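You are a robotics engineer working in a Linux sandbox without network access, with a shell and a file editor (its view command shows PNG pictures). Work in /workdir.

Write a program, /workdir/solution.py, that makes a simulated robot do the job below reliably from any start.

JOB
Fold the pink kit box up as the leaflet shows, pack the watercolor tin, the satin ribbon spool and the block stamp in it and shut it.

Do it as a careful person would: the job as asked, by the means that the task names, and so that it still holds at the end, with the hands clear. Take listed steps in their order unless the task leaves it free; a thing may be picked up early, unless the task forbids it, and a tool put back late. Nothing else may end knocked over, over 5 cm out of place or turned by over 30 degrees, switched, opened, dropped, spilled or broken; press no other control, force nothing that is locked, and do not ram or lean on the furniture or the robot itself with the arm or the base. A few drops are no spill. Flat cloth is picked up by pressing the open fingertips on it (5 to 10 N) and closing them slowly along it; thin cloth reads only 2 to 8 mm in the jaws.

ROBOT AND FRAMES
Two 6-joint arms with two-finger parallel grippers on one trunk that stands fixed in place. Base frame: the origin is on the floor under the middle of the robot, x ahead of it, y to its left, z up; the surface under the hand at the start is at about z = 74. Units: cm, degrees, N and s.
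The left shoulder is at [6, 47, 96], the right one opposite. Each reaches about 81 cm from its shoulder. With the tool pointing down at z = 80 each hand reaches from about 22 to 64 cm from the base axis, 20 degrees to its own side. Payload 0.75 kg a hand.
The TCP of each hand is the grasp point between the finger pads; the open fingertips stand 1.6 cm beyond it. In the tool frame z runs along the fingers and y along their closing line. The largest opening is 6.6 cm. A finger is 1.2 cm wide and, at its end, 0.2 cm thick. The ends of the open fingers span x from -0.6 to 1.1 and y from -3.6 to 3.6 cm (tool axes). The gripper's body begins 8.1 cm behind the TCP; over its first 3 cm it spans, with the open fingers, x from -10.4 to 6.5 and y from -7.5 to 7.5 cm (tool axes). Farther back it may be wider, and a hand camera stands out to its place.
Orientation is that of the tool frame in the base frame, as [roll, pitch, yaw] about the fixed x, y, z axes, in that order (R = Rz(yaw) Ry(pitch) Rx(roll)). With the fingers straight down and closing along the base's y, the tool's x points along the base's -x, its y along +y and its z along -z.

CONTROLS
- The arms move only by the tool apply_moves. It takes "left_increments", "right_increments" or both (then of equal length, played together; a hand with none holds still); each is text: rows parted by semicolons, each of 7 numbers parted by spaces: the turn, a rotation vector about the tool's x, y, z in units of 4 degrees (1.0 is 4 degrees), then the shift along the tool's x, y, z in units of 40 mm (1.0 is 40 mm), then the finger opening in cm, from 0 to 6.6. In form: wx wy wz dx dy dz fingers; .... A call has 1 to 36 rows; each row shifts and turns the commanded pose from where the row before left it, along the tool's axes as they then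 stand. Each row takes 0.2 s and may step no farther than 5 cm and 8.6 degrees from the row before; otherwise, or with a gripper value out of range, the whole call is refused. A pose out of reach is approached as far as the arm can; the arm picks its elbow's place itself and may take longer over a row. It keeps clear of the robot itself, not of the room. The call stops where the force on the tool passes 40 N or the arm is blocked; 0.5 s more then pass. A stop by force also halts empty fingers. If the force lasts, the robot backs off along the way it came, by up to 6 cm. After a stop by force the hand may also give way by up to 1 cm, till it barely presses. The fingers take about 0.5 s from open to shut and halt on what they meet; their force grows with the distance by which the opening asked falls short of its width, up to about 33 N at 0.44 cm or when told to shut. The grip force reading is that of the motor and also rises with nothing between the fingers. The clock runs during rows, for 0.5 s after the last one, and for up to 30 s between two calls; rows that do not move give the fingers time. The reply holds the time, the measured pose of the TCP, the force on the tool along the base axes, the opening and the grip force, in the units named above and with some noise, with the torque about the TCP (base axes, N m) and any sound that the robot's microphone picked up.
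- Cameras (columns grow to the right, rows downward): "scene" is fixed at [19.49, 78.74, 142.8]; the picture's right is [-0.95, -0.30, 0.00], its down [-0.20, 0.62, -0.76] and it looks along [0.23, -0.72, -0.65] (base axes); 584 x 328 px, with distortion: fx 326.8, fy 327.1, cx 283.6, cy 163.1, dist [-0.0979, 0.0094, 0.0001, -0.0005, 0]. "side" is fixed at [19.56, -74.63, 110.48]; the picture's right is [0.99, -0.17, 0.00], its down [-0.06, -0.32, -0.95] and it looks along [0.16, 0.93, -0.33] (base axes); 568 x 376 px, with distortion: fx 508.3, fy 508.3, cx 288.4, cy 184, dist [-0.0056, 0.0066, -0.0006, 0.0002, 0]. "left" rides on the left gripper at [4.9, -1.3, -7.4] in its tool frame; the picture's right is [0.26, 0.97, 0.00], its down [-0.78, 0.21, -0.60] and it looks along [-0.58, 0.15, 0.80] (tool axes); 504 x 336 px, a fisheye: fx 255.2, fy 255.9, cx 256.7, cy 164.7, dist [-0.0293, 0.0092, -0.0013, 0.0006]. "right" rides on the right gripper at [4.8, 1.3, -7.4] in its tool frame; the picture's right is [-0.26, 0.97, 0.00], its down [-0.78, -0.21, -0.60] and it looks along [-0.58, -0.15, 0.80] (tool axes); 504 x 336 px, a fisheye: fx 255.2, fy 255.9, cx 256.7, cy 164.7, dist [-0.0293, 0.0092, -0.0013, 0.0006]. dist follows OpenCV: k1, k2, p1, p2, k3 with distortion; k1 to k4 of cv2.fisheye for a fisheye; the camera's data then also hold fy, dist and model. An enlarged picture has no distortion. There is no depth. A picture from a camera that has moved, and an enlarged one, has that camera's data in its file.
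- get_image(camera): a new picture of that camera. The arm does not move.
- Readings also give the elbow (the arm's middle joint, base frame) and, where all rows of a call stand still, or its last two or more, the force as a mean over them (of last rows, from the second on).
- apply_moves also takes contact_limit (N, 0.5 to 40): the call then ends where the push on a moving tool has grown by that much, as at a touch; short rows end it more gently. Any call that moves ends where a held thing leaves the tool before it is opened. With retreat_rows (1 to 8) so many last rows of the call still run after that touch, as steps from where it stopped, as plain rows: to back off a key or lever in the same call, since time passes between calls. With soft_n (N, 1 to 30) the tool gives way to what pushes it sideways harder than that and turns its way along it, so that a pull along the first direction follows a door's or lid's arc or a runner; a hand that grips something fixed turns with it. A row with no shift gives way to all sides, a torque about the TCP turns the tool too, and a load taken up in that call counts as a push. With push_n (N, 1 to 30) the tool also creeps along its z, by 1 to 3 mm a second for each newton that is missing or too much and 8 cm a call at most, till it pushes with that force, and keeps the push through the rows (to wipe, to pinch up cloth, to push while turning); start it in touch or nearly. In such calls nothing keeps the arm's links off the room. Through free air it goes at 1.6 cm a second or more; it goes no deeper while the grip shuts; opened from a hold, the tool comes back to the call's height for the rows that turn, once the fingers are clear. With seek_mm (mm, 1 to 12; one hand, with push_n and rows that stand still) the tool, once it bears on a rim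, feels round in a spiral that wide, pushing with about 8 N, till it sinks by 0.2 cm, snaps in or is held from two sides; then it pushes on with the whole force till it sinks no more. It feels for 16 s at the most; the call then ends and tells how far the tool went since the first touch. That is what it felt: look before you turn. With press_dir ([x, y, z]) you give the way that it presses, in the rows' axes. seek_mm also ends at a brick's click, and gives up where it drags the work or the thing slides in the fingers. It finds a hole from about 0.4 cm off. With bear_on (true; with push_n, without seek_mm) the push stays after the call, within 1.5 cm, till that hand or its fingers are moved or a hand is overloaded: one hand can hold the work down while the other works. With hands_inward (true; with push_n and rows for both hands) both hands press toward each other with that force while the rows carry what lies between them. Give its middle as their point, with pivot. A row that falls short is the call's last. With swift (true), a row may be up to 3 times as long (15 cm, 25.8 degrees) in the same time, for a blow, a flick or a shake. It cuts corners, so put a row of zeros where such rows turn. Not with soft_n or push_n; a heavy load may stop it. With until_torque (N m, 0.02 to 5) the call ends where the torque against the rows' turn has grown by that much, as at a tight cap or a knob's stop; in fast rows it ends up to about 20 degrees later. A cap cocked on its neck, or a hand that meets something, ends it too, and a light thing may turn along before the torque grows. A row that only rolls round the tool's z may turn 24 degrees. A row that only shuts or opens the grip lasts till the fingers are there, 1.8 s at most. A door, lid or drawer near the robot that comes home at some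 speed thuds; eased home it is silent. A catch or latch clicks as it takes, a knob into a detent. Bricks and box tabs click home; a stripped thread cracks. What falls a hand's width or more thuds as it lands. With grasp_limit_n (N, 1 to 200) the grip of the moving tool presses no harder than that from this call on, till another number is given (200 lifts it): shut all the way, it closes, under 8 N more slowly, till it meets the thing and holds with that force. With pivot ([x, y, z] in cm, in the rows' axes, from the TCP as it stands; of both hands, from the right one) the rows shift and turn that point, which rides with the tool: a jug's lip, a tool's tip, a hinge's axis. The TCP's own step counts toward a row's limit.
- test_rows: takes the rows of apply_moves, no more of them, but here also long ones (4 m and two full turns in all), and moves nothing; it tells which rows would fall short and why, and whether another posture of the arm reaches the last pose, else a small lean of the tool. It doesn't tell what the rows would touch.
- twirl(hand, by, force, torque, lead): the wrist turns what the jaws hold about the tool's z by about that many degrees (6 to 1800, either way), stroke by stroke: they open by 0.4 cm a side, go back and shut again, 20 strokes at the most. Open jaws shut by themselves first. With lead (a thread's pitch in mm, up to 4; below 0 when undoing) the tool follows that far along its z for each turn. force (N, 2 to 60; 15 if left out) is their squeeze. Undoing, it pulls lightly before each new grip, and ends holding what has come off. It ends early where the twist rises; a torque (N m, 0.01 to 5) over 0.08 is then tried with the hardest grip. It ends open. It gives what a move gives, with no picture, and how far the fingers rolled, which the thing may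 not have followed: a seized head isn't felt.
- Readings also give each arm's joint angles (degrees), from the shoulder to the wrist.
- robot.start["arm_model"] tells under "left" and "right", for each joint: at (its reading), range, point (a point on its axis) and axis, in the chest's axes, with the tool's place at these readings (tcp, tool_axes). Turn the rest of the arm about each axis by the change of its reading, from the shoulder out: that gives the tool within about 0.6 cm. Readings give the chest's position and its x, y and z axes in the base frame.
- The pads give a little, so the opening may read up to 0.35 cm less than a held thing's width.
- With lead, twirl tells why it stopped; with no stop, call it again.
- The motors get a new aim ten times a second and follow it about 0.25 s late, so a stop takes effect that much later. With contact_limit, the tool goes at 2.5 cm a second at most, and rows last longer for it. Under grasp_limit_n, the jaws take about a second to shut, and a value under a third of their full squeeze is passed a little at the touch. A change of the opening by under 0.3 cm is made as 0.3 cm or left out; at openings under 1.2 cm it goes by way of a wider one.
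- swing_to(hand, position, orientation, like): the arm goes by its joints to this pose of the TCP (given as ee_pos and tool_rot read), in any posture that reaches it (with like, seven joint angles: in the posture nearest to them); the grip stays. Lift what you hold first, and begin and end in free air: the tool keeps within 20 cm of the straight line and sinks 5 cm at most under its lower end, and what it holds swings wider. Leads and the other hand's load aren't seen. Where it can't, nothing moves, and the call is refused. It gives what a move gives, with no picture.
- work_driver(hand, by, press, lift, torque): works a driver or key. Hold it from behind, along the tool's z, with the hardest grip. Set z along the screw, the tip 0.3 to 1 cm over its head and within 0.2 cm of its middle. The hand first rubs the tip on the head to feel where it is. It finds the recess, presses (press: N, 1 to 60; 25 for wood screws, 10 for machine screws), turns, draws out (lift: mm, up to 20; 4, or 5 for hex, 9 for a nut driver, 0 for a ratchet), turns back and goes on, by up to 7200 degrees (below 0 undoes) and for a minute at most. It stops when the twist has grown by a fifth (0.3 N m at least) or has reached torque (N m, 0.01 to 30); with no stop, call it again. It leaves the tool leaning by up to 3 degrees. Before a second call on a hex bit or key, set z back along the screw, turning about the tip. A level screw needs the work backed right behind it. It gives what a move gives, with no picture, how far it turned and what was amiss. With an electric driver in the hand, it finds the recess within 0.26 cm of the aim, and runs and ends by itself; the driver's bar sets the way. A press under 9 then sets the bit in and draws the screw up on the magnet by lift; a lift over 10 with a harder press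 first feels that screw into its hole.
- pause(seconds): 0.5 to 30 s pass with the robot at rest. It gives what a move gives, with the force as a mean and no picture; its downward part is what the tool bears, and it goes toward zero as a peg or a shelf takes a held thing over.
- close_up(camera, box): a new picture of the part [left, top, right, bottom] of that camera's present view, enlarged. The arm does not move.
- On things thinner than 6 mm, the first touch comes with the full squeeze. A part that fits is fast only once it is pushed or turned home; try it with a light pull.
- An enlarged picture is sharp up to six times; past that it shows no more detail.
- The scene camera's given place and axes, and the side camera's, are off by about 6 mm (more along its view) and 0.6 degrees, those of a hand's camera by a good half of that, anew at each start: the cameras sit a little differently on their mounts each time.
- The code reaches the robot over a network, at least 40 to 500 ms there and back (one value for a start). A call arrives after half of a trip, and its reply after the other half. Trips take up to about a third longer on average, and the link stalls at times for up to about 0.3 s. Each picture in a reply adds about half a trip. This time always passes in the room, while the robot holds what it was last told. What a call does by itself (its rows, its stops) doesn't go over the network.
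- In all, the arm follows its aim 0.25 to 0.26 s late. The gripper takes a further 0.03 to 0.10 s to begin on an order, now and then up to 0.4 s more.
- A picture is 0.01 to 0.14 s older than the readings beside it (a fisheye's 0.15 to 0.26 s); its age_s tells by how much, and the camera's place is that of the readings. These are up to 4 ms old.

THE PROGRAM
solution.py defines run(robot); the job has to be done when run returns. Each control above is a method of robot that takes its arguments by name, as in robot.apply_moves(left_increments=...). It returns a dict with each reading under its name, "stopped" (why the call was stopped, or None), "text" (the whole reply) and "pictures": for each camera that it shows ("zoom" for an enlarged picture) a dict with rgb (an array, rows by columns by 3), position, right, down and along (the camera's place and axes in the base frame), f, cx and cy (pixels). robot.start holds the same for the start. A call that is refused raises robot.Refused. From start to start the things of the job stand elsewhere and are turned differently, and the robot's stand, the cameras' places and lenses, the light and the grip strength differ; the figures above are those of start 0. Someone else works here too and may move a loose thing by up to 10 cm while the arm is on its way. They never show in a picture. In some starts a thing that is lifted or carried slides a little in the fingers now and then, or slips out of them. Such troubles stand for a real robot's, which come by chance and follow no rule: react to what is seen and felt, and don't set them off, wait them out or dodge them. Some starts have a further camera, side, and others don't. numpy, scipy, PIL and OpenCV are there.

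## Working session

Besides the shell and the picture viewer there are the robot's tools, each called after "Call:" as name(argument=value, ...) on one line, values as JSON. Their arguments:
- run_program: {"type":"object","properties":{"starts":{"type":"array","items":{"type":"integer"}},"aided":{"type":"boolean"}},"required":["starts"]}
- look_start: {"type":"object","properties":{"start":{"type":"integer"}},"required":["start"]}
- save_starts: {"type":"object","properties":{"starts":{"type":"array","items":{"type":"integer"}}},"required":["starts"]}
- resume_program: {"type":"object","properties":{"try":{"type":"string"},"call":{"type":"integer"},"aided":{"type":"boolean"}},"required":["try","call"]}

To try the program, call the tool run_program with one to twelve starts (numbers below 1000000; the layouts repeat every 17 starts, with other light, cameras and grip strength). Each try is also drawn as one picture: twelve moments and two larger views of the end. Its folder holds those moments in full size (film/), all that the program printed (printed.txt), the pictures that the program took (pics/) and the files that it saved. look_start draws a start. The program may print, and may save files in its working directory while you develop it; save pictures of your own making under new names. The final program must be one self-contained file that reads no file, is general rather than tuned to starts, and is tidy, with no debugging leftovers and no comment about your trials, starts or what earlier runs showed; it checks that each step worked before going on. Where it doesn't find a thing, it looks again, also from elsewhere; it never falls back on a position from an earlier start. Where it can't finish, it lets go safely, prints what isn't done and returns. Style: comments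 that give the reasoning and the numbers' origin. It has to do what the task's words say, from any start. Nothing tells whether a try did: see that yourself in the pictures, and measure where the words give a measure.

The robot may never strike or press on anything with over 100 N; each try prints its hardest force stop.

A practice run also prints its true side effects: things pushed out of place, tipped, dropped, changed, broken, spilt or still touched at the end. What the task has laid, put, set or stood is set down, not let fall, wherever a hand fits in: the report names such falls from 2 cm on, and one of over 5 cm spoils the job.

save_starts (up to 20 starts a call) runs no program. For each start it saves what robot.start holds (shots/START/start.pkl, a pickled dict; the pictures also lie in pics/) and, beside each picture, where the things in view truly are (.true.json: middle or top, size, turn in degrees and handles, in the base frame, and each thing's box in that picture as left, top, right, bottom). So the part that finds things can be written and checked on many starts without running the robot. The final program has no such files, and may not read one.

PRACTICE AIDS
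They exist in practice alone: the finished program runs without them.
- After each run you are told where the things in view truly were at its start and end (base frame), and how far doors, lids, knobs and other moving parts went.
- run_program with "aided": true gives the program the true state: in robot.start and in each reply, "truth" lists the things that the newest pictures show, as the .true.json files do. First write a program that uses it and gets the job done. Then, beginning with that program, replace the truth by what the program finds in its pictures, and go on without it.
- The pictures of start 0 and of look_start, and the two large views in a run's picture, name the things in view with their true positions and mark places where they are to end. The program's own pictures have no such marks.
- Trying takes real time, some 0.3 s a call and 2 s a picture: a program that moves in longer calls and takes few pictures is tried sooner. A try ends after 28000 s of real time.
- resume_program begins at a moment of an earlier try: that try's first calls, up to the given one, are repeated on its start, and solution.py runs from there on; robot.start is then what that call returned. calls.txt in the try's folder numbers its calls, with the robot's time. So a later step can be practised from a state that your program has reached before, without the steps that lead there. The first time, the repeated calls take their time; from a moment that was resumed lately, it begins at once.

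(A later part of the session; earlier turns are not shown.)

```bash
cd /workdir && cat src/e_see.py src/h_job.py
```

```text
# ---------------------------------------------------------------- looking

SURE = {TIN: 0.64, SPOOL: 0.64, STAMP: 0.74}        # from close by, wood and box score under 0.62
MAP_LO, MAP_HI = (15, -60), (85, 40)


def footprint(name, pose):
    """Points round a thing's foot."""
    ring = np.array([(*cis(a), 0) for a in range(0, 360, 15)])
    if name != SPOOL:
        ring /= np.abs(ring).max(1, keepdims=True)
    return apply(pose, ring * SIZE[name] / 2)


def distance_to(name, pose, points):
    """The level distance of each point from a thing."""
    half = vec(*SIZE[name][:2]) / 2
    r = half[0] if name == SPOOL else 0
    return np.linalg.norm(np.maximum(np.abs(apply(inv(pose), points)[..., :2]) - half + r, 0), axis=-1) - r


class Watcher(Bot):
    def __init__(self, robot):
        super().__init__(robot)
        self.fixed = [name for name in self.first if name not in self.arms]
        self.things = {}
        self.table = np.zeros(np.subtract(MAP_HI, MAP_LO)[::-1])      # votes for table top, a cm a cell

    def adopt(self, track):
        self.track = track
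        for side, arm in self.arms.items():
            arm.offsets = track.x[track.at[side]].copy()

    def find_box(self, views, near=None):
        """The best fit that starts from where any one view shows the box's outline."""
        fits = [self.track.fitted(views)] if near else []
        for pose, score in (self.track.search(view, near) for view in views):
            if score > 0.35 and all(gap_between(pose, f.box)[0] > 1.5 for f in fits):
                guess = self.track.copy()
                guess.place_box(pose, 1.5, 3)
                fits.append(guess.fitted(views))
        return max(fits, key=Tracker.score, default=self.track)

    def see(self, *arms, **doubts):
        """Measures box and folds with the fixed cameras and these hands'. doubts names folds that
        may not have come out as expected, each with the range in which it may be."""
        around = np.vstack([self.track.corners() + d for d in (3 * X, -3 * X, 3 * Y, -3 * Y, 4 * Z)])
        views = [self.zoom(name, around) for name in self.fixed] + [self.picture(arm.side) for arm in arms]
        self.track.loosen()
        best = self.track.fitted(views)
        if best.share() < 0.7:
            views += [self.picture(name) for name in self.fixed]
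            best = self.find_box(views, near=40)
        for name, (lo, hi) in doubts.items():
            for angle in np.arange(lo, hi + 1, 14) if best.share(name) < 0.8 else ():
                guess = self.track.copy()
                guess.place_box(best.box, 0.8, 2.5)
                guess.expect_fold(name, angle, 6)
                guess = guess.fitted(views)
                if guess.score() > best.score() + 4:
                    best = guess
        self.seen(views, best)
        if best.share() < 0.5:
            raise Trouble("the box cannot be made out")
        self.adopt(best)
        return views

    def look_at(self, arm, point, height=9.0, swing=0.0):
        """Brings a hand's camera to look at a point from the shoulder's side, or swing degrees round."""
        way, _ = arm.way_to(point)
        sight = rot(Z, swing) @ way
        for short in (7, 14, 21, 28):
            poses = [hand(point + height * Z - short * sight - height * np.tan(np.radians(lean)) * way,
                          leaning(lean, -way), np.cross(Z, sight)) for lean in (0, 10, 20, 30)]
            pose = min(poses, key=arm.strain)
            if arm.strain(pose) < np.inf and pose[0, 3] > 26:      # the arms' platform ends at x = 17
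                self.play(Path(arm).over(pose, height + 2, gap=OPEN).wait(1))
                return True
        return False

    def rest(self, *arms):
        """Hands go up to their own sides, where their cameras still see the box."""
        paths = []
        for arm in arms:
            s = 1 if arm is self.left else -1
            pose = hand(vec(33, 3 + 26 * s, TABLE_Z + 19), leaning(10, s * Y), vec(s, 0.5, 0))
            if gap_between(arm.wish, pose)[0] > 1:
                paths.append(Path(arm).over(pose, 19, gap=OPEN).wait(1))
        if paths:
            self.play(*paths)

    def nearer(self, point):
        """The hand that is to deal with a point; the other one makes room."""
        arm = self.right if self.right.way_to(point)[1] < 74 else self.left
        self.rest(self.left if arm is self.right else self.right)
        return arm

    def map_table(self, view):
        votes = np.where(view.wood | (view.tint > PINK), 1, -1) * ~view.robot
        votes, seen = view.plan(votes.astype(np.float32), self.track.camera(view)[0], frame(p=TABLE_Z * Z), MAP_LO, MAP_HI, 1)
        self.table += votes * seen

    def on_table(self, points):
        return np.mean(sample(self.table, points[:, :2] - MAP_LO) > 0) > 0.9

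    def candidates(self, name, views, foot, radius):
        """Where the views may show a thing, best first, but not on another: (score, pose)."""
        found = [m for view in views for m in find_thing(name, view, self.track.camera(view)[0], foot, radius)]
        others = [(n, T) for n, T in self.things.items() if n != name]
        return sorted((m for m in found if all(distance_to(n, T, m[1][:3, 3]) > 0.3 for n, T in others)), key=lambda m: -m[0])

    def spot(self, name, arm, foot):
        """Takes a thing's pose from a hand's picture, if that shows it near foot."""
        found = self.candidates(name, [self.picture(arm.side)], foot, 12)
        self.spotted(name, found)
        if not found or found[0][0] < SURE[name]:
            return False
        self.things[name] = found[0][1]
        return True

    def confirm(self, name, foot):
        """Looks at a place from close by, and anew if the thing shows beside it."""
        for _ in range(3):
            arm = self.nearer(foot)
            if not (self.look_at(arm, foot) and self.spot(name, arm, foot)):
                break
            foot, before = self.things[name][:3, 3], foot
            if np.linalg.norm(foot - before) < 4:
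                return True
        self.things.pop(name, None)
        return False

    def survey(self, names):
        """Finds things anew: from high up and with the fixed cameras, then each from close by."""
        middle = vec(48, -12, TABLE_Z)
        area = middle + np.array([(x, y, 0) for x in (-24, 24) for y in (-28, 28)])
        for swing in (0, -35):
            self.rest(self.left)
            views = []
            for x, y in ((42, -8), (60, -4), (60, -26), (42, -28)):
                if self.look_at(self.right, vec(x, y, TABLE_Z), 19, swing):
                    views.append(self.picture("right"))
                    self.map_table(views[-1])
            views += [self.zoom(name, area) for name in self.fixed] + [self.picture("left")]
            for name in [n for n in SIZE if n in names and n not in self.things]:
                tried = []
                for score, pose in self.candidates(name, views, middle, 34):
                    if len(tried) < 4 and score > SURE[name] - 0.12 and all(gap_between(pose, T)[0] > 6 for T in tried):
                        tried.append(pose)
                        if self.confirm(name, pose[:3, 3]):
                            break
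            if all(name in self.things for name in names):
                return
        raise Trouble("the %s is not to be found" % " and the ".join(n for n in names if n not in self.things))

    def locate(self, name):
        if not (name in self.things and self.confirm(name, self.things[name][:3, 3])):
            self.survey([name])

    def seen(self, views, best):
        pass

    def spotted(self, name, found):
        pass


# ---------------------------------------------------------------- the job

# Where the box lies for each part of the work: the narrow strip that both hands reach.
FOR_FOLDING = flat_pose(40, 5, TABLE_Z + HALF, 0)
FOR_PACKING = flat_pose(39.5, -3.5, TABLE_Z + HALF, 0)


class Job(Packer):
    def angle(self, name):
        return self.track.angles[name]

    def look_round(self):
        """Finds the blank, learns from it how the hands and cameras truly sit, and finds the things."""
        for side, arm in self.arms.items():
            mount = seat_camera(arm, self.first[side])
            if mount is not None:
                arm.mount = mount
        found = self.find_box(list(self.first.values()))
        if found.share() < 0.5:
            self.rest(self.left, self.right)
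            found = self.find_box([self.picture(name) for name in self.first])
        if found.share() < 0.5:
            raise Trouble("the box is not to be found")
        self.adopt(found)
        self.rest(self.left, self.right)
        self.see(self.left, self.right)
        for arm, v in ((self.left, 4), (self.right, -10)):
            for height, swing in ((16, -50), (9, 0), (12, 50)):
                if self.look_at(arm, apply(self.track.box, (0, v, 0)), height, swing):
                    self.see(arm)
            self.rest(arm)
        self.survey(list(SIZE))

    def calibrate(self):
        """Looks at the blank from postures like those of the work: position, fingers, closing line."""
        left = (((-4, 16, 16), (0, 0, -1), (0, 1, 0)), ((2, 14, 10), (0.3, -0.3, -1), (-1, 0.5, 0)),
                ((-6, 22, 12), (-0.3, 0.1, -1), (0, 1, 0)), ((-2, 14, 10), (0.1, -0.4, -1), (1, 0.1, 0)))
        right = (((-6, -14, 16), (0, 0.2, -1), (0, 1, 0)), ((-4, -14, 10), (0, 0.3, -1), (1, 0.5, 0)),
                 ((0, -12, 12), (0.3, 0.5, -1), (0, 1, 0)), ((-2, -12, 10), (0.1, 0.4, -1), (-1, 0.1, 0)))
        for pair in zip(left, right):
            self.play(*[Path(arm).to(self.at(p, vec(*z), vec(*y))).wait(1)
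                        for arm, (p, z, y) in zip((self.left, self.right), pair)])
            self.see(self.left, self.right)

    def lay_out(self):
        """Draws the blank to its place. It takes two fingertips far apart to turn it."""
        for _ in range(6):
            start = self.track.box
            cm, deg = gap_between(start, FOR_FOLDING)
            there = cm < 1.0 and deg < 3.5
            spots = {self.left: vec(0, 21, HALF), self.right: vec(0, -17.5 if self.angle("front") < 5 else -3, HALF)}
            goal = FOR_FOLDING
            if any(self.pressing(arm, apply(start, spot), apply(goal, spot)) is None for arm, spot in spots.items()):
                spots, goal = {self.left: vec(0, 5, HALF)}, shifted(start, 0.6 * (goal - start)[:3, 3])
            self.clear_way([blend(start, goal, s) for s in np.linspace(0, 1, 7)] + [FOR_FOLDING])
            if there:
                return
            self.rest(*[arm for arm in self.arms.values() if arm not in spots or abs(arm.wish[1, 3]) < 15])
            self.slide(goal, spots)
            self.see(*spots)
        raise Trouble("the blank does not slide to its place")

    def bend(self, arm, name, least, move, *arguments):
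        """Repeats a move until its fold is seen to stay at the least angle or more."""
        for tries in range(4):
            before = self.angle(name)
            if before >= least:
                return
            if tries < 3:
                move(arm, name, *arguments)
                self.see(arm, **{name: (min(before, 0), least + 15)})
        raise Trouble("the fold %s does not stay" % name)

    def make_ready(self):
        self.lay_out()
        self.rest(self.left, self.right)
        self.calibrate()

    def break_creases(self):
        self.lay_out()
        self.make_room(self.left)
        self.bend(self.right, "inner", 12, self.pinch_up, 0, leaning(12, -X), Y)
        self.make_room(self.right)
        self.bend(self.left, "sideR", 12, self.pinch_up, 5.5, leaning(12, Y), X)
        self.bend(self.left, "sideL", 12, self.pinch_up, 4, leaning(8, Y), X)

    def sides(self):
        self.lay_out()
        self.make_room(self.left)
        self.hold(self.right, (0, -5.5), 27)
        for name in ("sideR", "sideL"):
            self.bend(self.left, name, 84, self.fold_over, 4, leaning(22, Y), X, 157)
        self.make_room(self.left)
        self.let_go(self.right)

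    def make_room(self, arm):
        s = 1 if arm is self.left else -1
        self.play(Path(arm).over(self.at((-2, s * 18, 14), leaning(20, s * Y), self.closing(arm)), 14))

    def front_ears(self):
        self.lay_out()
        self.make_room(self.right)
        self.hold(self.left, (0, 5), 33)
        for name in ("frontearR", "frontearL"):
            self.bend(self.right, name, 80, self.fold_ear)

    def front_wall(self):
        if not self.left.touching:
            self.front_ears()
        self.bend(self.right, "front", 33, lambda arm, _: self.raise_front(arm))
        self.roll_in(self.right)
        if not self.seat_tabs(self.right):
            raise Trouble("the tabs do not click home")
        for name in HINGES:
            if name.startswith(("side", "front", "rim", "inner")):
                self.track.expect_fold(name, {"rim": 82, "inner": 97.5}.get(name, 90), 0.5)
        self.let_go(self.left)

    def take_box(self, goal):
        if not self.right.touching:
            self.make_room(self.left)
            self.hold_front(self.right)
        for _ in range(3):
            cm, deg = gap_between(self.track.box, goal)
            if cm < 0.8 and deg < 3:
                break
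            self.carry(self.right, goal)
            self.see(self.left)

    def back_ears(self):
        self.take_box(FOR_FOLDING)
        for name in ("backearR", "backearL"):
            self.bend(self.left, name, 78, self.fold_ear)

    def lift_lid(self):
        self.bend(self.left, "back", 24, lambda arm, _: self.raise_back(arm, self.right, 17.8 if self.angle("flap") < 15 else 11.5))

    def bend_lid_parts(self):
        self.take_box(FOR_FOLDING)
        self.lift_lid()
        for name in ("wingL", "wingR"):
            self.bend(self.left, name, 30, self.bend_wing)
        self.bend_flap(self.left)
        self.see(self.left, flap=(0, 70), back=(0, 40))
        if self.angle("flap") < 40:
            raise Trouble("the flap does not stay bent")

    def crease_wings(self):
        self.take_box(FOR_FOLDING)
        self.play(Path(self.right).to(self.right.wish, push=-16 * Z, rows=3), free=False)
        for name in ("wingR", "wingL"):
            self.bend(self.left, name, 88, self.fold_over, 2.1, leaning(0, Y), X, 160)

    def open_for_packing(self):
        self.take_box(FOR_FOLDING)
        self.lift_lid()
        self.play(Path(self.left).by(10 * Z))
        self.take_box(FOR_PACKING)
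        self.play(Path(self.right).to(self.right.wish, rows=2).grip(3, 3).by(7 * Z))
        self.see(self.left, self.right)

    def fill(self):
        for name in PACKED:
            self.pack(name)

    def shut(self):
        self.see(self.left, self.right)
        self.shut_lid(self.left, self.right)
        self.rest(self.left, self.right)
        for name, angle in (("back", 90), ("lid", 90), ("flap", 90), ("wingL", 90), ("wingR", 90)):
            self.track.expect_fold(name, angle, 2)
        self.see(self.left, self.right, lid=(30, 90))
        if self.angle("back") + self.angle("lid") < 175:
            raise Trouble("the lid does not stay shut")

    def steps(self):
        return [("find the box and the things", self.look_round), ("lay the blank out", self.make_ready),
                ("break the creases", self.break_creases),
                ("fold the sides up", self.sides), ("fold the front ears in", self.front_ears),
                ("roll the front wall in", self.front_wall), ("fold the back ears in", self.back_ears),
                ("bend the wings and the flap", self.bend_lid_parts), ("crease the wings", self.crease_wings),
                ("raise the back wall", self.open_for_packing), ("pack the things", self.fill),
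                ("shut the lid", self.shut)]
```

```bash
cd /workdir && cat src/f_fold.py
```

```text
# ---------------------------------------------------------------- folding

REACH = {"side": 6.23, "wing": 5.43, "inner": 5.98}       # from hinge to free edge
FORK = 6.0
SHOULDER_WAY = {"left": Y, "right": -Y}


def kind(name):
    return name.rstrip("LR")


def set_after(fold):
    """The angle that a crease keeps after it has been held at this one for some seconds."""
    return 0.585 * fold


class Folder(Watcher):
    def at(self, point, z, y, finger=0.0):
        """hand(), with the point and the directions in the box frame."""
        return self.track.box @ hand(vec(*point), z, y, finger)

    def along(self, direction):
        return self.track.box[:3, :3] @ direction

    def hinge_of(self, name, shift):
        """A point on a hinge whose parent lies flat, and the way out from it (box frame)."""
        p = PANELS[name]
        return p.hinge + shift * np.abs(p.axis), np.cross(Z, p.axis)

    def come_to(self, *aims):
        """Hands come to their poses, (arm, pose, opening) each, and see that the box is still there."""
        before = self.track.box
        self.play(*[Path(arm).over(pose, 10, gap=gap).wait(1) for arm, pose, gap in aims])
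        self.see(*[aim[0] for aim in aims])
        if gap_between(before, self.track.box)[0] > 1.5:
            raise Trouble("the box has been moved")

    def hold(self, arm, spot, lean, force=15.0):
        """Shut fingertips press the board on the table."""
        def pose(up=0.0):
            return self.at((*spot, HALF + up), leaning(lean, SHOULDER_WAY[arm.side]), -self.closing(arm))
        self.come_to((arm, pose(3), 0))
        self.play(Path(arm).to(pose(0.3), 4).wait(1))
        self.play(Path(arm).to(pose(), 1.5).to(pose(), push=-force * Z, rows=3).wait(1), free=False)

    def closing(self, arm):
        """The closing line across the box that has the hand's camera look toward its middle."""
        return X if arm.side == "left" else -X

    def insist(self, arm, pose, way, tries=5):
        """The soft arm falls short against a load: aim on by as much as is missing along way."""
        for _ in range(tries):
            missing = np.dot(apply(pose, TIP) - apply(arm.true(), TIP), way)
            self.note("insist", None, missing)
            if missing < 0.1:
                break
            p = Path(arm)
            p.pose = shifted(p.pose, min(missing, 0.6) * way)
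            self.play(p.wait(2), free=False)

    def let_go(self, arm, height=10.0):
        p = Path(arm).to(arm.wish, rows=2)
        self.play(p.by(max(TABLE_Z + height - apply(p.pose, TIP)[2], 0) * Z))

    def pressing(self, arm, start, end):
        """The easiest pose in which shut fingertips press at start and can go on to end; or None."""
        way, _ = arm.way_to(start)
        poses = [hand(start, leaning(lean, -way), np.cross(Z, way)) for lean in (10, 20, 30, 40)]
        costs = [arm.strain(T) + arm.strain(shifted(T, end - start)) for T in poses]
        return poses[np.argmin(costs)] if min(costs) < np.inf else None

    def slide(self, goal, spots):
        """Fingertips press on the blank, each hand's at its spot, and draw it over the table to goal."""
        start = self.track.box
        poses = {arm: self.pressing(arm, apply(start, spot), apply(goal, spot)) for arm, spot in spots.items()}

        def pose(arm, s, up=0.0):
            return shifted(poses[arm], apply(blend(start, goal, s), spots[arm]) - apply(start, spots[arm]) + up * Z)
        self.come_to(*[(arm, pose(arm, 0, 3), 0) for arm in spots])
        self.play(*[Path(arm).to(pose(arm, 0, 0.3), 4).wait(1) for arm in spots])
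        paths = [Path(arm).to(pose(arm, 0), 1.5).to(pose(arm, 0), push=-7 * Z, rows=3) for arm in spots]
        cm, deg = gap_between(start, goal)
        for s in np.linspace(0, 1, int(cm + 0.4 * deg) + 3):
            for p in paths:
                way = unit(pose(p.arm, s + 0.01)[:3, 3] - pose(p.arm, s)[:3, 3])
                p.to(pose(p.arm, s), 100, push=3 * way - 7 * Z)
        self.play(*[p.wait(2).to(p.pose, rows=2).by(10 * Z).grip(OPEN, 3) for p in paths])
        self.track.place_box(goal, 1, 3)

    def pinch_up(self, arm, name, shift, lean, y, roll=40.0):
        """Lifts a flat panel. The outer fingertip slides over the table till it pushes the free edge,
        which leaves the inner one just behind the crease. That presses down, the fingers shut on the
        panel's width, and the hand rolls about the crease."""
        hinge, out = self.hinge_of(name, shift)
        s, length, axis = np.sign(np.dot(y, out)), REACH[kind(name)], PANELS[name].axis
        span = min(length + 0.3, OPEN - 0.3) if length < 6.1 else OPEN
        outer, inner = TIP + s * span / 2 * Y, TIP - s * span / 2 * Y

        def at_edge(tilt, clear):
            edge = hinge + (length + clear) * out - HALF * Z
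            return self.track.box @ turn_about(edge, axis, -tilt) @ hand(edge, lean, y, s * span / 2)

        def rolled(angle, gap):
            return turn_about(apply(flat, inner), self.along(axis), angle) @ flat @ frame(p=-s * (span - gap) / 2 * Y)
        self.come_to((arm, shifted(at_edge(5, 0.8), 2.5 * Z), span))
        self.settle(arm, shifted(at_edge(5, 0.8), 0.7 * Z), within=0.15, tries=3)
        flat, held = at_edge(2, -0.35), span - 0.45         # 2 degrees: the board's thickness over the span
        p = Path(arm).to(at_edge(5, 0.8), 2).to(at_edge(5, -0.35), 2).wait(2)
        p.to(flat, at=outer, rows=3).to(flat, push=-15 * Z, at=inner, rows=4).wait(1)
        p.grip(length - 0.6).to(rolled(0, held), push=-15 * Z, at=inner, rows=3).wait(2)
        for angle in np.linspace(0, roll, 9)[1:]:
            p.to(rolled(angle, held), push=-15 * Z, at=inner)
        self.play(p.wait(12), free=False)
        self.note("pinch", name, arm.opening)
        p = Path(arm).grip(OPEN).to(rolled(roll, OPEN), rows=3).wait(1)
        self.play(p.by(3 * Z).to(shifted(rolled(0, OPEN), 7 * Z)))
        self.track.expect_fold(name, 19, 4)

    def fold_over(self, arm, name, shift, lean, y, fold, hold=35):
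        """The outer finger takes a raised panel by its edge and carries it round to the angle fold."""
        hinge, out = self.hinge_of(name, shift)
        s, length = np.sign(np.dot(y, out)), REACH[kind(name)]
        start = self.track.angles[name]

        def pose(angle, clear=0.0):
            # A wing is far from the holding hand. A finger that slides down it presses the lid on
            # the table and pushes less sideways, so that the box does not turn.
            bite = np.interp(angle, (60, 140), (0.7, 1.9)) if kind(name) == "wing" else 1.4
            c, n = cis(angle)
            r = length if angle < 90 else length - bite
            height = max(length * n - bite, -0.05) if angle < 90 else r * n - HALF * c
            return self.at(hinge + (r * c + HALF * n + clear) * out + height * Z, lean, y, s * OPEN / 2)
        p = Path(arm).over(pose(start, 0.7), 9, gap=OPEN)
        for angle in np.linspace(start, fold, int((fold - start) / 7) + 2):
            c, n = cis(angle)
            push = -4 * out if angle < 55 else np.interp(angle, (120, 155), (1.5, 5)) * (c * Z - n * out)
            p.to(pose(angle), 5, push=self.along(push), at=TIP + s * OPEN / 2 * Y)
        self.play(p, free=False)
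        self.insist(arm, p.pose, self.along(c * Z - n * out))
        self.play(Path(arm).wait(hold), free=False)
        self.note("over", name)
        rest = set_after(fold)
        self.play(Path(arm).through([pose(a) for a in np.linspace(fold, rest - 14, 8)], 8).by(4 * Z))
        self.track.expect_fold(name, rest, 4)

    def fold_ear(self, arm, name, fold=153.0):
        """The outer finger sweeps the ear round, low and with its upright pad, so that the side wall
        does not tip in. Then it goes outside that wall and backs it while the inner one creases the ear."""
        s, e = (1 if name.endswith("R") else -1), (1 if name.startswith("back") else -1)
        y, lean, height, radius = self.closing(arm), leaning(42 if e > 0 else 33, e * Y), 1.6, 4.3
        tilt = np.tan(np.radians(90 - self.track.angles["side" + name[-1]]))

        def pose(angle, gap, finger, out=0.0):
            c, n = cis(angle)
            out += SIDE_U - radius * n + HALF * c - 0.2 * (finger * c < 0) * finger
            return self.at((s * out, e * (EAR_V + radius * c + HALF * n + 0.42), height), lean, y, finger * s * y[0] * gap / 2)

        def backed(angle, slack=0.0):
            gap = 2 * HALF + radius * cis(angle)[1] + slack
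            return dict(pose=pose(angle, gap, -1), gap=gap)
        start = min(self.track.angles[name], 0) - 12
        wide = 6 * max(tilt, 0) - 2.2 * cis(start)[1]       # the leaning finger must pass the ear's end too
        p = Path(arm).over(pose(start, 3 + wide, 1, wide), 9, gap=3 + wide)
        for angle in np.linspace(start, 98, 14):
            p.to(pose(angle, 3, 1), 5, push=self.along(vec(-s * cis(angle)[0], -e * cis(angle)[1], 0)), gap=3)
        p.to(pose(98, 0.6, 1), gap=0.6, rows=3).wait(2).to(pose(84, 0.6, -1), 3).to(**backed(84, 1.0), rows=6).wait(1)
        arc = [(95, 0.4), (105, 0.1), (115, 0), (125, 0), (135, 0), (145, 0), (fold, 0)]
        for angle, slack in arc:
            p.to(**backed(angle, slack), speed=4, rows=2)
        self.play(p.wait(20), free=False)
        self.note("ear", name, arm.opening)
        p = Path(arm)
        for angle, slack in [(a, 0) for a, _ in arc[-2::-1]] + [(85, 0), (72, 1.2)]:
            p.to(**backed(angle, slack), speed=8)
        self.play(p.by(6.5 * Z))
        self.track.expect_fold(name, set_after(fold), 4)

    def raise_front(self, arm, top=72.0):
        """The lower finger hooks under the inner wall's edge and stands the whole front up."""
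        lean, bent = leaning(35, -Y), self.track.angles["inner"]

        def pose(front):
            frames = panel_frames(dict(self.track.angles, front=front, rim=0.3 * front, inner=bent + 0.3 * front))
            tip = apply(frames["inner"], (0, -19.0, -HALF))
            edge = apply(frames["inner"], (0, -20.6, -HALF))
            tip[2] = max(min(tip[2], edge[2] - 2.2), -0.05) if front < 35 else tip[2]
            tip[1] = min(tip[1], edge[1] + 0.7 * (edge[2] - tip[2])) if front < 35 else tip[1]
            return self.at(tip, lean, Y, -OPEN / 2)
        p = Path(arm).over(shifted(pose(0), self.along(-2.5 * Y)), 9, gap=OPEN)
        self.play(p.through([pose(f) for f in np.linspace(0, top, 15)], 7).wait(20), free=False)
        self.note("raised", "front")
        self.play(Path(arm).through([pose(f) for f in np.linspace(top, 36, 6)], 8).by(self.along(-5.5 * lean)))
        for name, angle, sd in (("front", 47, 6), ("rim", 8, 4), ("inner", bent + 3, 4)):
            self.track.expect_fold(name, angle, sd)

    def on(self, name, point, z, x, finger=0.0, **angles):
        """tool() in the frame of a panel, at these fold angles."""
        return self.track.box @ panel_frames(dict(self.track.angles, **angles))[name] @ tool(vec(*point), z, np.cross(z, x), finger)

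    def roll_in(self, arm):
        """The far fingertip stands the front up and rolls the inner wall down over the ears.

        Of two creases in a row, the one that bears more moment takes the whole fold. So the finger
        first pushes just past the rim, which folds that, and only then farther out on the inner wall.
        """
        def touch(front, rim, inner, r, lean, gap, clear=0.05):
            T = panel_frames(dict(self.track.angles, front=front, rim=rim, inner=inner))["inner"]
            tip = apply(T, (0, -WALL_V - HEIGHT - ROLL - r, -HALF - clear))
            return self.at(tip, leaning(lean, -Y), Y, gap / 2), self.along(T[:3, 2])
        a = self.track.angles
        pose, _ = touch(a["front"], a["rim"], a["inner"], 0.9, 62, 2, 1.2)
        p = Path(arm).by(self.along(-2 * Y)).grip(2).to(shifted(pose, self.along(-3 * Y))).to(pose, 4)
        for front in np.linspace(a["front"], 90, 6):
            pose, way = touch(front, 5, a["inner"] + 6, 0.9, 62, 2)
            p.to(pose, 4, push=1.5 * way)
        for rim, inner, r, lean, gap, force in (
                (25, 32, 0.9, 56, 2, 8), (45, 32, 0.9, 50, 2, 8), (65, 32, 0.9, 44, 2, 8), (85, 33, 0.9, 38, 2, 8),
                (92, 35, 1.2, 32, 2.3, 8), (92, 40, 2.2, 18, 3.1, 6), (90, 50, 3.2, 8, 3.3, 3), (90, 58, 4.5, 0, 3.5, 2)):
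            pose, way = touch(90, rim, inner, r, lean, gap)
            p.to(pose, 2, push=force * way * vec(0.5, 0.5, 1), gap=gap, rows=3).wait(1)
        self.play(p.to(self.astride(2.9, 1.2), 2, gap=2.9, rows=3), free=False)

    def astride(self, gap, height):
        """The upright hand over the front wall, with the near fingertip on its outer face."""
        return self.at((0, -WALL_V - HALF - 0.05, height), -Z, Y, -gap / 2)

    def seat_tabs(self, arm):
        """The tabs meet the floor 2 cm short of their slots and must ride up to get on: the fingers
        rise as they shut. Then they draw the wall down, and a press on the rim sends it home."""
        self.heard = ""
        for _ in range(4):
            self.play(Path(arm).to(self.astride(1.0, 1.9), 2, gap=0.8, rows=8).wait(2), free=False)
            upright = arm.opening < 0.95
            self.play(Path(arm).grip(2.0, 2).to(self.astride(1.6, 0.8), 3, rows=2), free=False)
            if upright:
                break
        p = Path(arm).to(self.astride(1.0, 1.2), 2, gap=0.8, rows=4).wait(2)
        p.to(self.astride(1.0, 0.9), 2, push=-12 * Z, rows=4).wait(2).to(self.astride(1.0, 1.2), 2).grip(2.2, 2)
        pose = self.at((0, -7.1, HEIGHT + 0.25), leaning(15, -Y), Y)
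        self.play(p.by(7 * Z).to(shifted(pose, 1.5 * Z), gap=0, rows=4).to(shifted(pose, 0.4 * Z), 3).wait(2))
        self.settle(arm)
        self.play(Path(arm).to(shifted(pose, -0.2 * Z), 2, push=-14 * Z, rows=6).wait(3).to(pose, rows=2).by(2 * Z))
        return "click" in self.heard

    def hold_front(self, arm):
        """The hand takes the double wall and bears down on it."""
        self.come_to((arm, self.at((0, -7.3, 8.5), -Z, Y), 3))
        pose = self.at((0, -7.3, 3.0), -Z, Y)
        self.play(Path(arm).to(shifted(pose, 4.5 * Z), 5).to(pose, 5).wait(1))
        self.settle(arm)
        self.play(Path(arm).grip(0.5, 4).to(pose, push=-8 * Z, rows=3).wait(1), free=False)

    def carry(self, holder, goal):
        """The holding hand slides the box over the table."""
        move = goal @ inv(self.track.box)
        p = Path(holder).to(holder.wish, rows=2).to(move @ holder.wish, 6, 15).wait(2)
        self.play(p.to(p.pose, push=-8 * Z, rows=3).wait(1), free=False)
        self.track.place_box(goal, 1, 3)

    def on_lid(self, back, lid, r, lean, clear=0.0):
        """The shut fingertips on the lid's outer face, r from its hinge."""
        F = panel_frames(dict(self.track.angles, back=back, lid=lid))["lid"]
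        T = tool(apply(F, (0, WALL_V + HEIGHT + r, -HALF - clear)), leaning(lean, Y), X)
        return self.track.box @ shifted(T, -0.48 * abs(T[:3, 0] @ F[:3, 2]) * F[:3, 2])

    def raise_back(self, arm, holder, r, top=86.0):
        """The holding hand tips the box onto its front edge, which lifts the lid off the table;
        the other one goes under its far end, r from the hinge, and stands back wall and lid up."""
        def pose(back, out=0.0):
            return self.on_lid(back, 0.1 * back, r + out, np.interp(back, (10, 50), (50, 62)))
        level = holder.wish
        edge = apply(self.track.box, (0, -WALL_V - HALF, -HALF))
        self.play(Path(arm).over(pose(7, 8), 12, gap=0))
        self.play(Path(holder).to(turn_about(edge, self.along(X), 12) @ level, rows=6), free=False)
        self.play(Path(arm).to(pose(7), 8).to(pose(14), 8), free=False)
        self.note("hooked", "back")
        self.play(Path(holder).to(level, rows=6).to(level, push=-8 * Z, rows=2), free=False)
        self.play(Path(arm).through([pose(f) for f in np.linspace(14, top, 16)], 10).wait(35), free=False)
        self.note("raised", "back")
        self.play(Path(arm).through([pose(f) for f in np.linspace(top, 25, 10)], 10).to(pose(25, 6)))
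        self.track.expect_fold("back", 36, 5)

    def fork(self, back, lid, r, clear=0.0, behind=0.0):
        """The upper fingertip on the lid, r from its hinge, and the lower one behind the back wall."""
        F = panel_frames(dict(self.track.angles, back=back, lid=lid))["lid"]
        tip = apply(F, (0, WALL_V + HEIGHT + r, -HALF - clear))
        lean = min(np.degrees(np.arccos(np.clip((WALL_V + HALF + behind - tip[1]) / FORK, 0, 1))), 62)
        return self.at(tip, leaning(lean, Y), Y, -FORK / 2)

    def shut_lid(self, arm, helper):
        """One hand brings the lid over and backs the box; the other steadies it by the rim and then
        tucks the flap in, whose edge swings 1 cm wide of the front wall unless bent past 101 degrees."""
        def front(v, height):
            return self.at((0, v, height), leaning(57, -Y), Y)

        def on_flap(lid, flap, r, clear=0.0):
            F = panel_frames(dict(self.track.angles, back=90, lid=lid, flap=flap))["flap"]
            return front(*apply(F, (0, WALL_V + HEIGHT + LID_LEN + r, -HALF - clear))[1:])

        def closing(lid, behind=0.0):
            return self.fork(90, lid, np.interp(lid, (58, 90), (5.3, 5.7)), -0.15, behind)
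        back, bent = self.track.angles["back"], self.track.angles["flap"]
        rim = front(-7.1, HEIGHT + 0.3)
        self.play(Path(arm).over(self.fork(back - 8, 0, 21), 21, gap=FORK).to(self.fork(back - 8, 0, 12.8), 8),
                  Path(helper).over(shifted(rim, Z), 10, gap=0).wait(1))
        self.play(Path(helper).to(rim, 2).to(rim, push=-7 * Z, rows=3), free=False)
        p = Path(arm).through([self.fork(a, 0, np.interp(a, (62, 90), (12.8, 5.3))) for a in np.linspace(back, 90, 14)], 8)
        self.play(p.through([closing(a, 0.3) for a in np.linspace(0, 60, 13)], 4).wait(15), free=False)
        self.note("lid", "lid")
        p = Path(helper).to(rim, rows=2).to(front(-12.5, 8)).to(front(-12.5, 16)).to(on_flap(56, bent, 3.6, 1.5))
        self.play(p, Path(arm).wait(6).to(closing(60), rows=3), free=False)
        self.note("ready", "lid")
        self.play(Path(helper).through([on_flap(59, a, 3.6) for a in np.linspace(bent, 112, 9)], 4), free=False)
        self.note("tuck", "lid")
        p, q = Path(arm), Path(helper)
        for a in np.linspace(60, 78, 10):
            p.to(closing(a), 100, 100, rows=2)
            q.to(on_flap(a - 1, 112, np.interp(a, (71, 78), (3.6, 2.1))), 100, 100, rows=2)
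        self.play(p, q, free=False)
        self.note("tuck", "lid")
        self.play(Path(helper).to(front(-11, 10), 6).to(front(-18, 16)))
        self.note("tuck", "lid")
        self.play(Path(arm).through([closing(a) for a in np.linspace(78, 90, 6)], 3).wait(5), free=False)
        self.note("home", "lid")
        self.press_lid(helper)
        self.play(Path(arm).by(self.along(vec(0, 0.5, 1)), 1).by(8 * Z))

    def press_lid(self, arm):
        """Shut fingertips push the lid home just behind its flap, and wait for the creases to set."""
        pose = self.at((0, -5.3, HEIGHT + HALF), leaning(30, -Y), Y)
        p = Path(arm).over(shifted(pose, 3.5 * Z), 13, gap=0).to(pose, 2).to(pose, push=-12 * Z, rows=5)
        self.play(p.wait(35), free=False)
        self.note("pressed", "lid")
        self.play(Path(arm).to(pose, rows=4).by(2 * Z, 2).by(6 * Z))

    def bend_wing(self, arm, name, fold=112.0):
        """The fingers take a wing by its faces from the lid's far end and turn it about its crease."""
        s, (c, n) = (1 if name.endswith("R") else -1), cis(15)
        z = -vec(s * n, c, 0)

        def pose(angle, out=0.0):
            return self.on(name, vec(s * 11.8, 24.0, 0) - out * z, z, vec(s * c, -n, 0), **{name: angle})
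        start, rest = self.track.angles[name] + 14, 0.53 * fold      # a flat grip is at the wrist's end
        up = 9 * self.on("lid", (0, 0, 0), Z, X)[:3, 2]
        p = Path(arm).by(up).to(shifted(pose(start, 5), up), gap=5).to(pose(start, 5)).to(pose(start), 6).wait(1)
        self.play(p.grip(0, 5).through([pose(a) for a in np.linspace(start, fold, 12)], 8).wait(10), free=False)
        self.note("bent", name, arm.opening)
        self.play(Path(arm).through([pose(a) for a in np.linspace(fold, rest, 6)], 8).grip(3, 3).to(pose(rest, 5), 8))
        self.track.expect_fold(name, rest, 5)

    def bend_flap(self, arm, fold=100.0):
        """The fingers shut on the flap and turn it about its crease while the lid goes down onto
        the table, which is to back it for the wings' hard creasing."""
        def pose(back, angle, out=0.0):
            return self.on("flap", (0, 31.6 + out, 0), -Y, -X, back=back, lid=0, flap=angle)
        back = self.track.angles["back"]
        p = Path(arm)
        p.to(p.pose @ frame(p=-5 * Z)).to(pose(back, 0, 5), gap=OPEN).to(pose(back, 0), 6).wait(1).grip(0, 6)
        self.play(p.through([pose(max(back * (1 - a / 78), 0.3), a) for a in np.linspace(0, fold, 16)], 8).wait(30), free=False)
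        self.note("bent", "flap", arm.opening)
        rest = set_after(fold)
        p = Path(arm).through([pose(0.3, a) for a in np.linspace(fold, rest, 6)], 8)
        self.play(p.grip(3, 3).to(pose(0.3, rest, out=7), 8))
        for name, angle in (("back", 2), ("lid", 0), ("flap", rest)):
            self.track.expect_fold(name, angle, 5)

    def note(self, *words):
        pass
```

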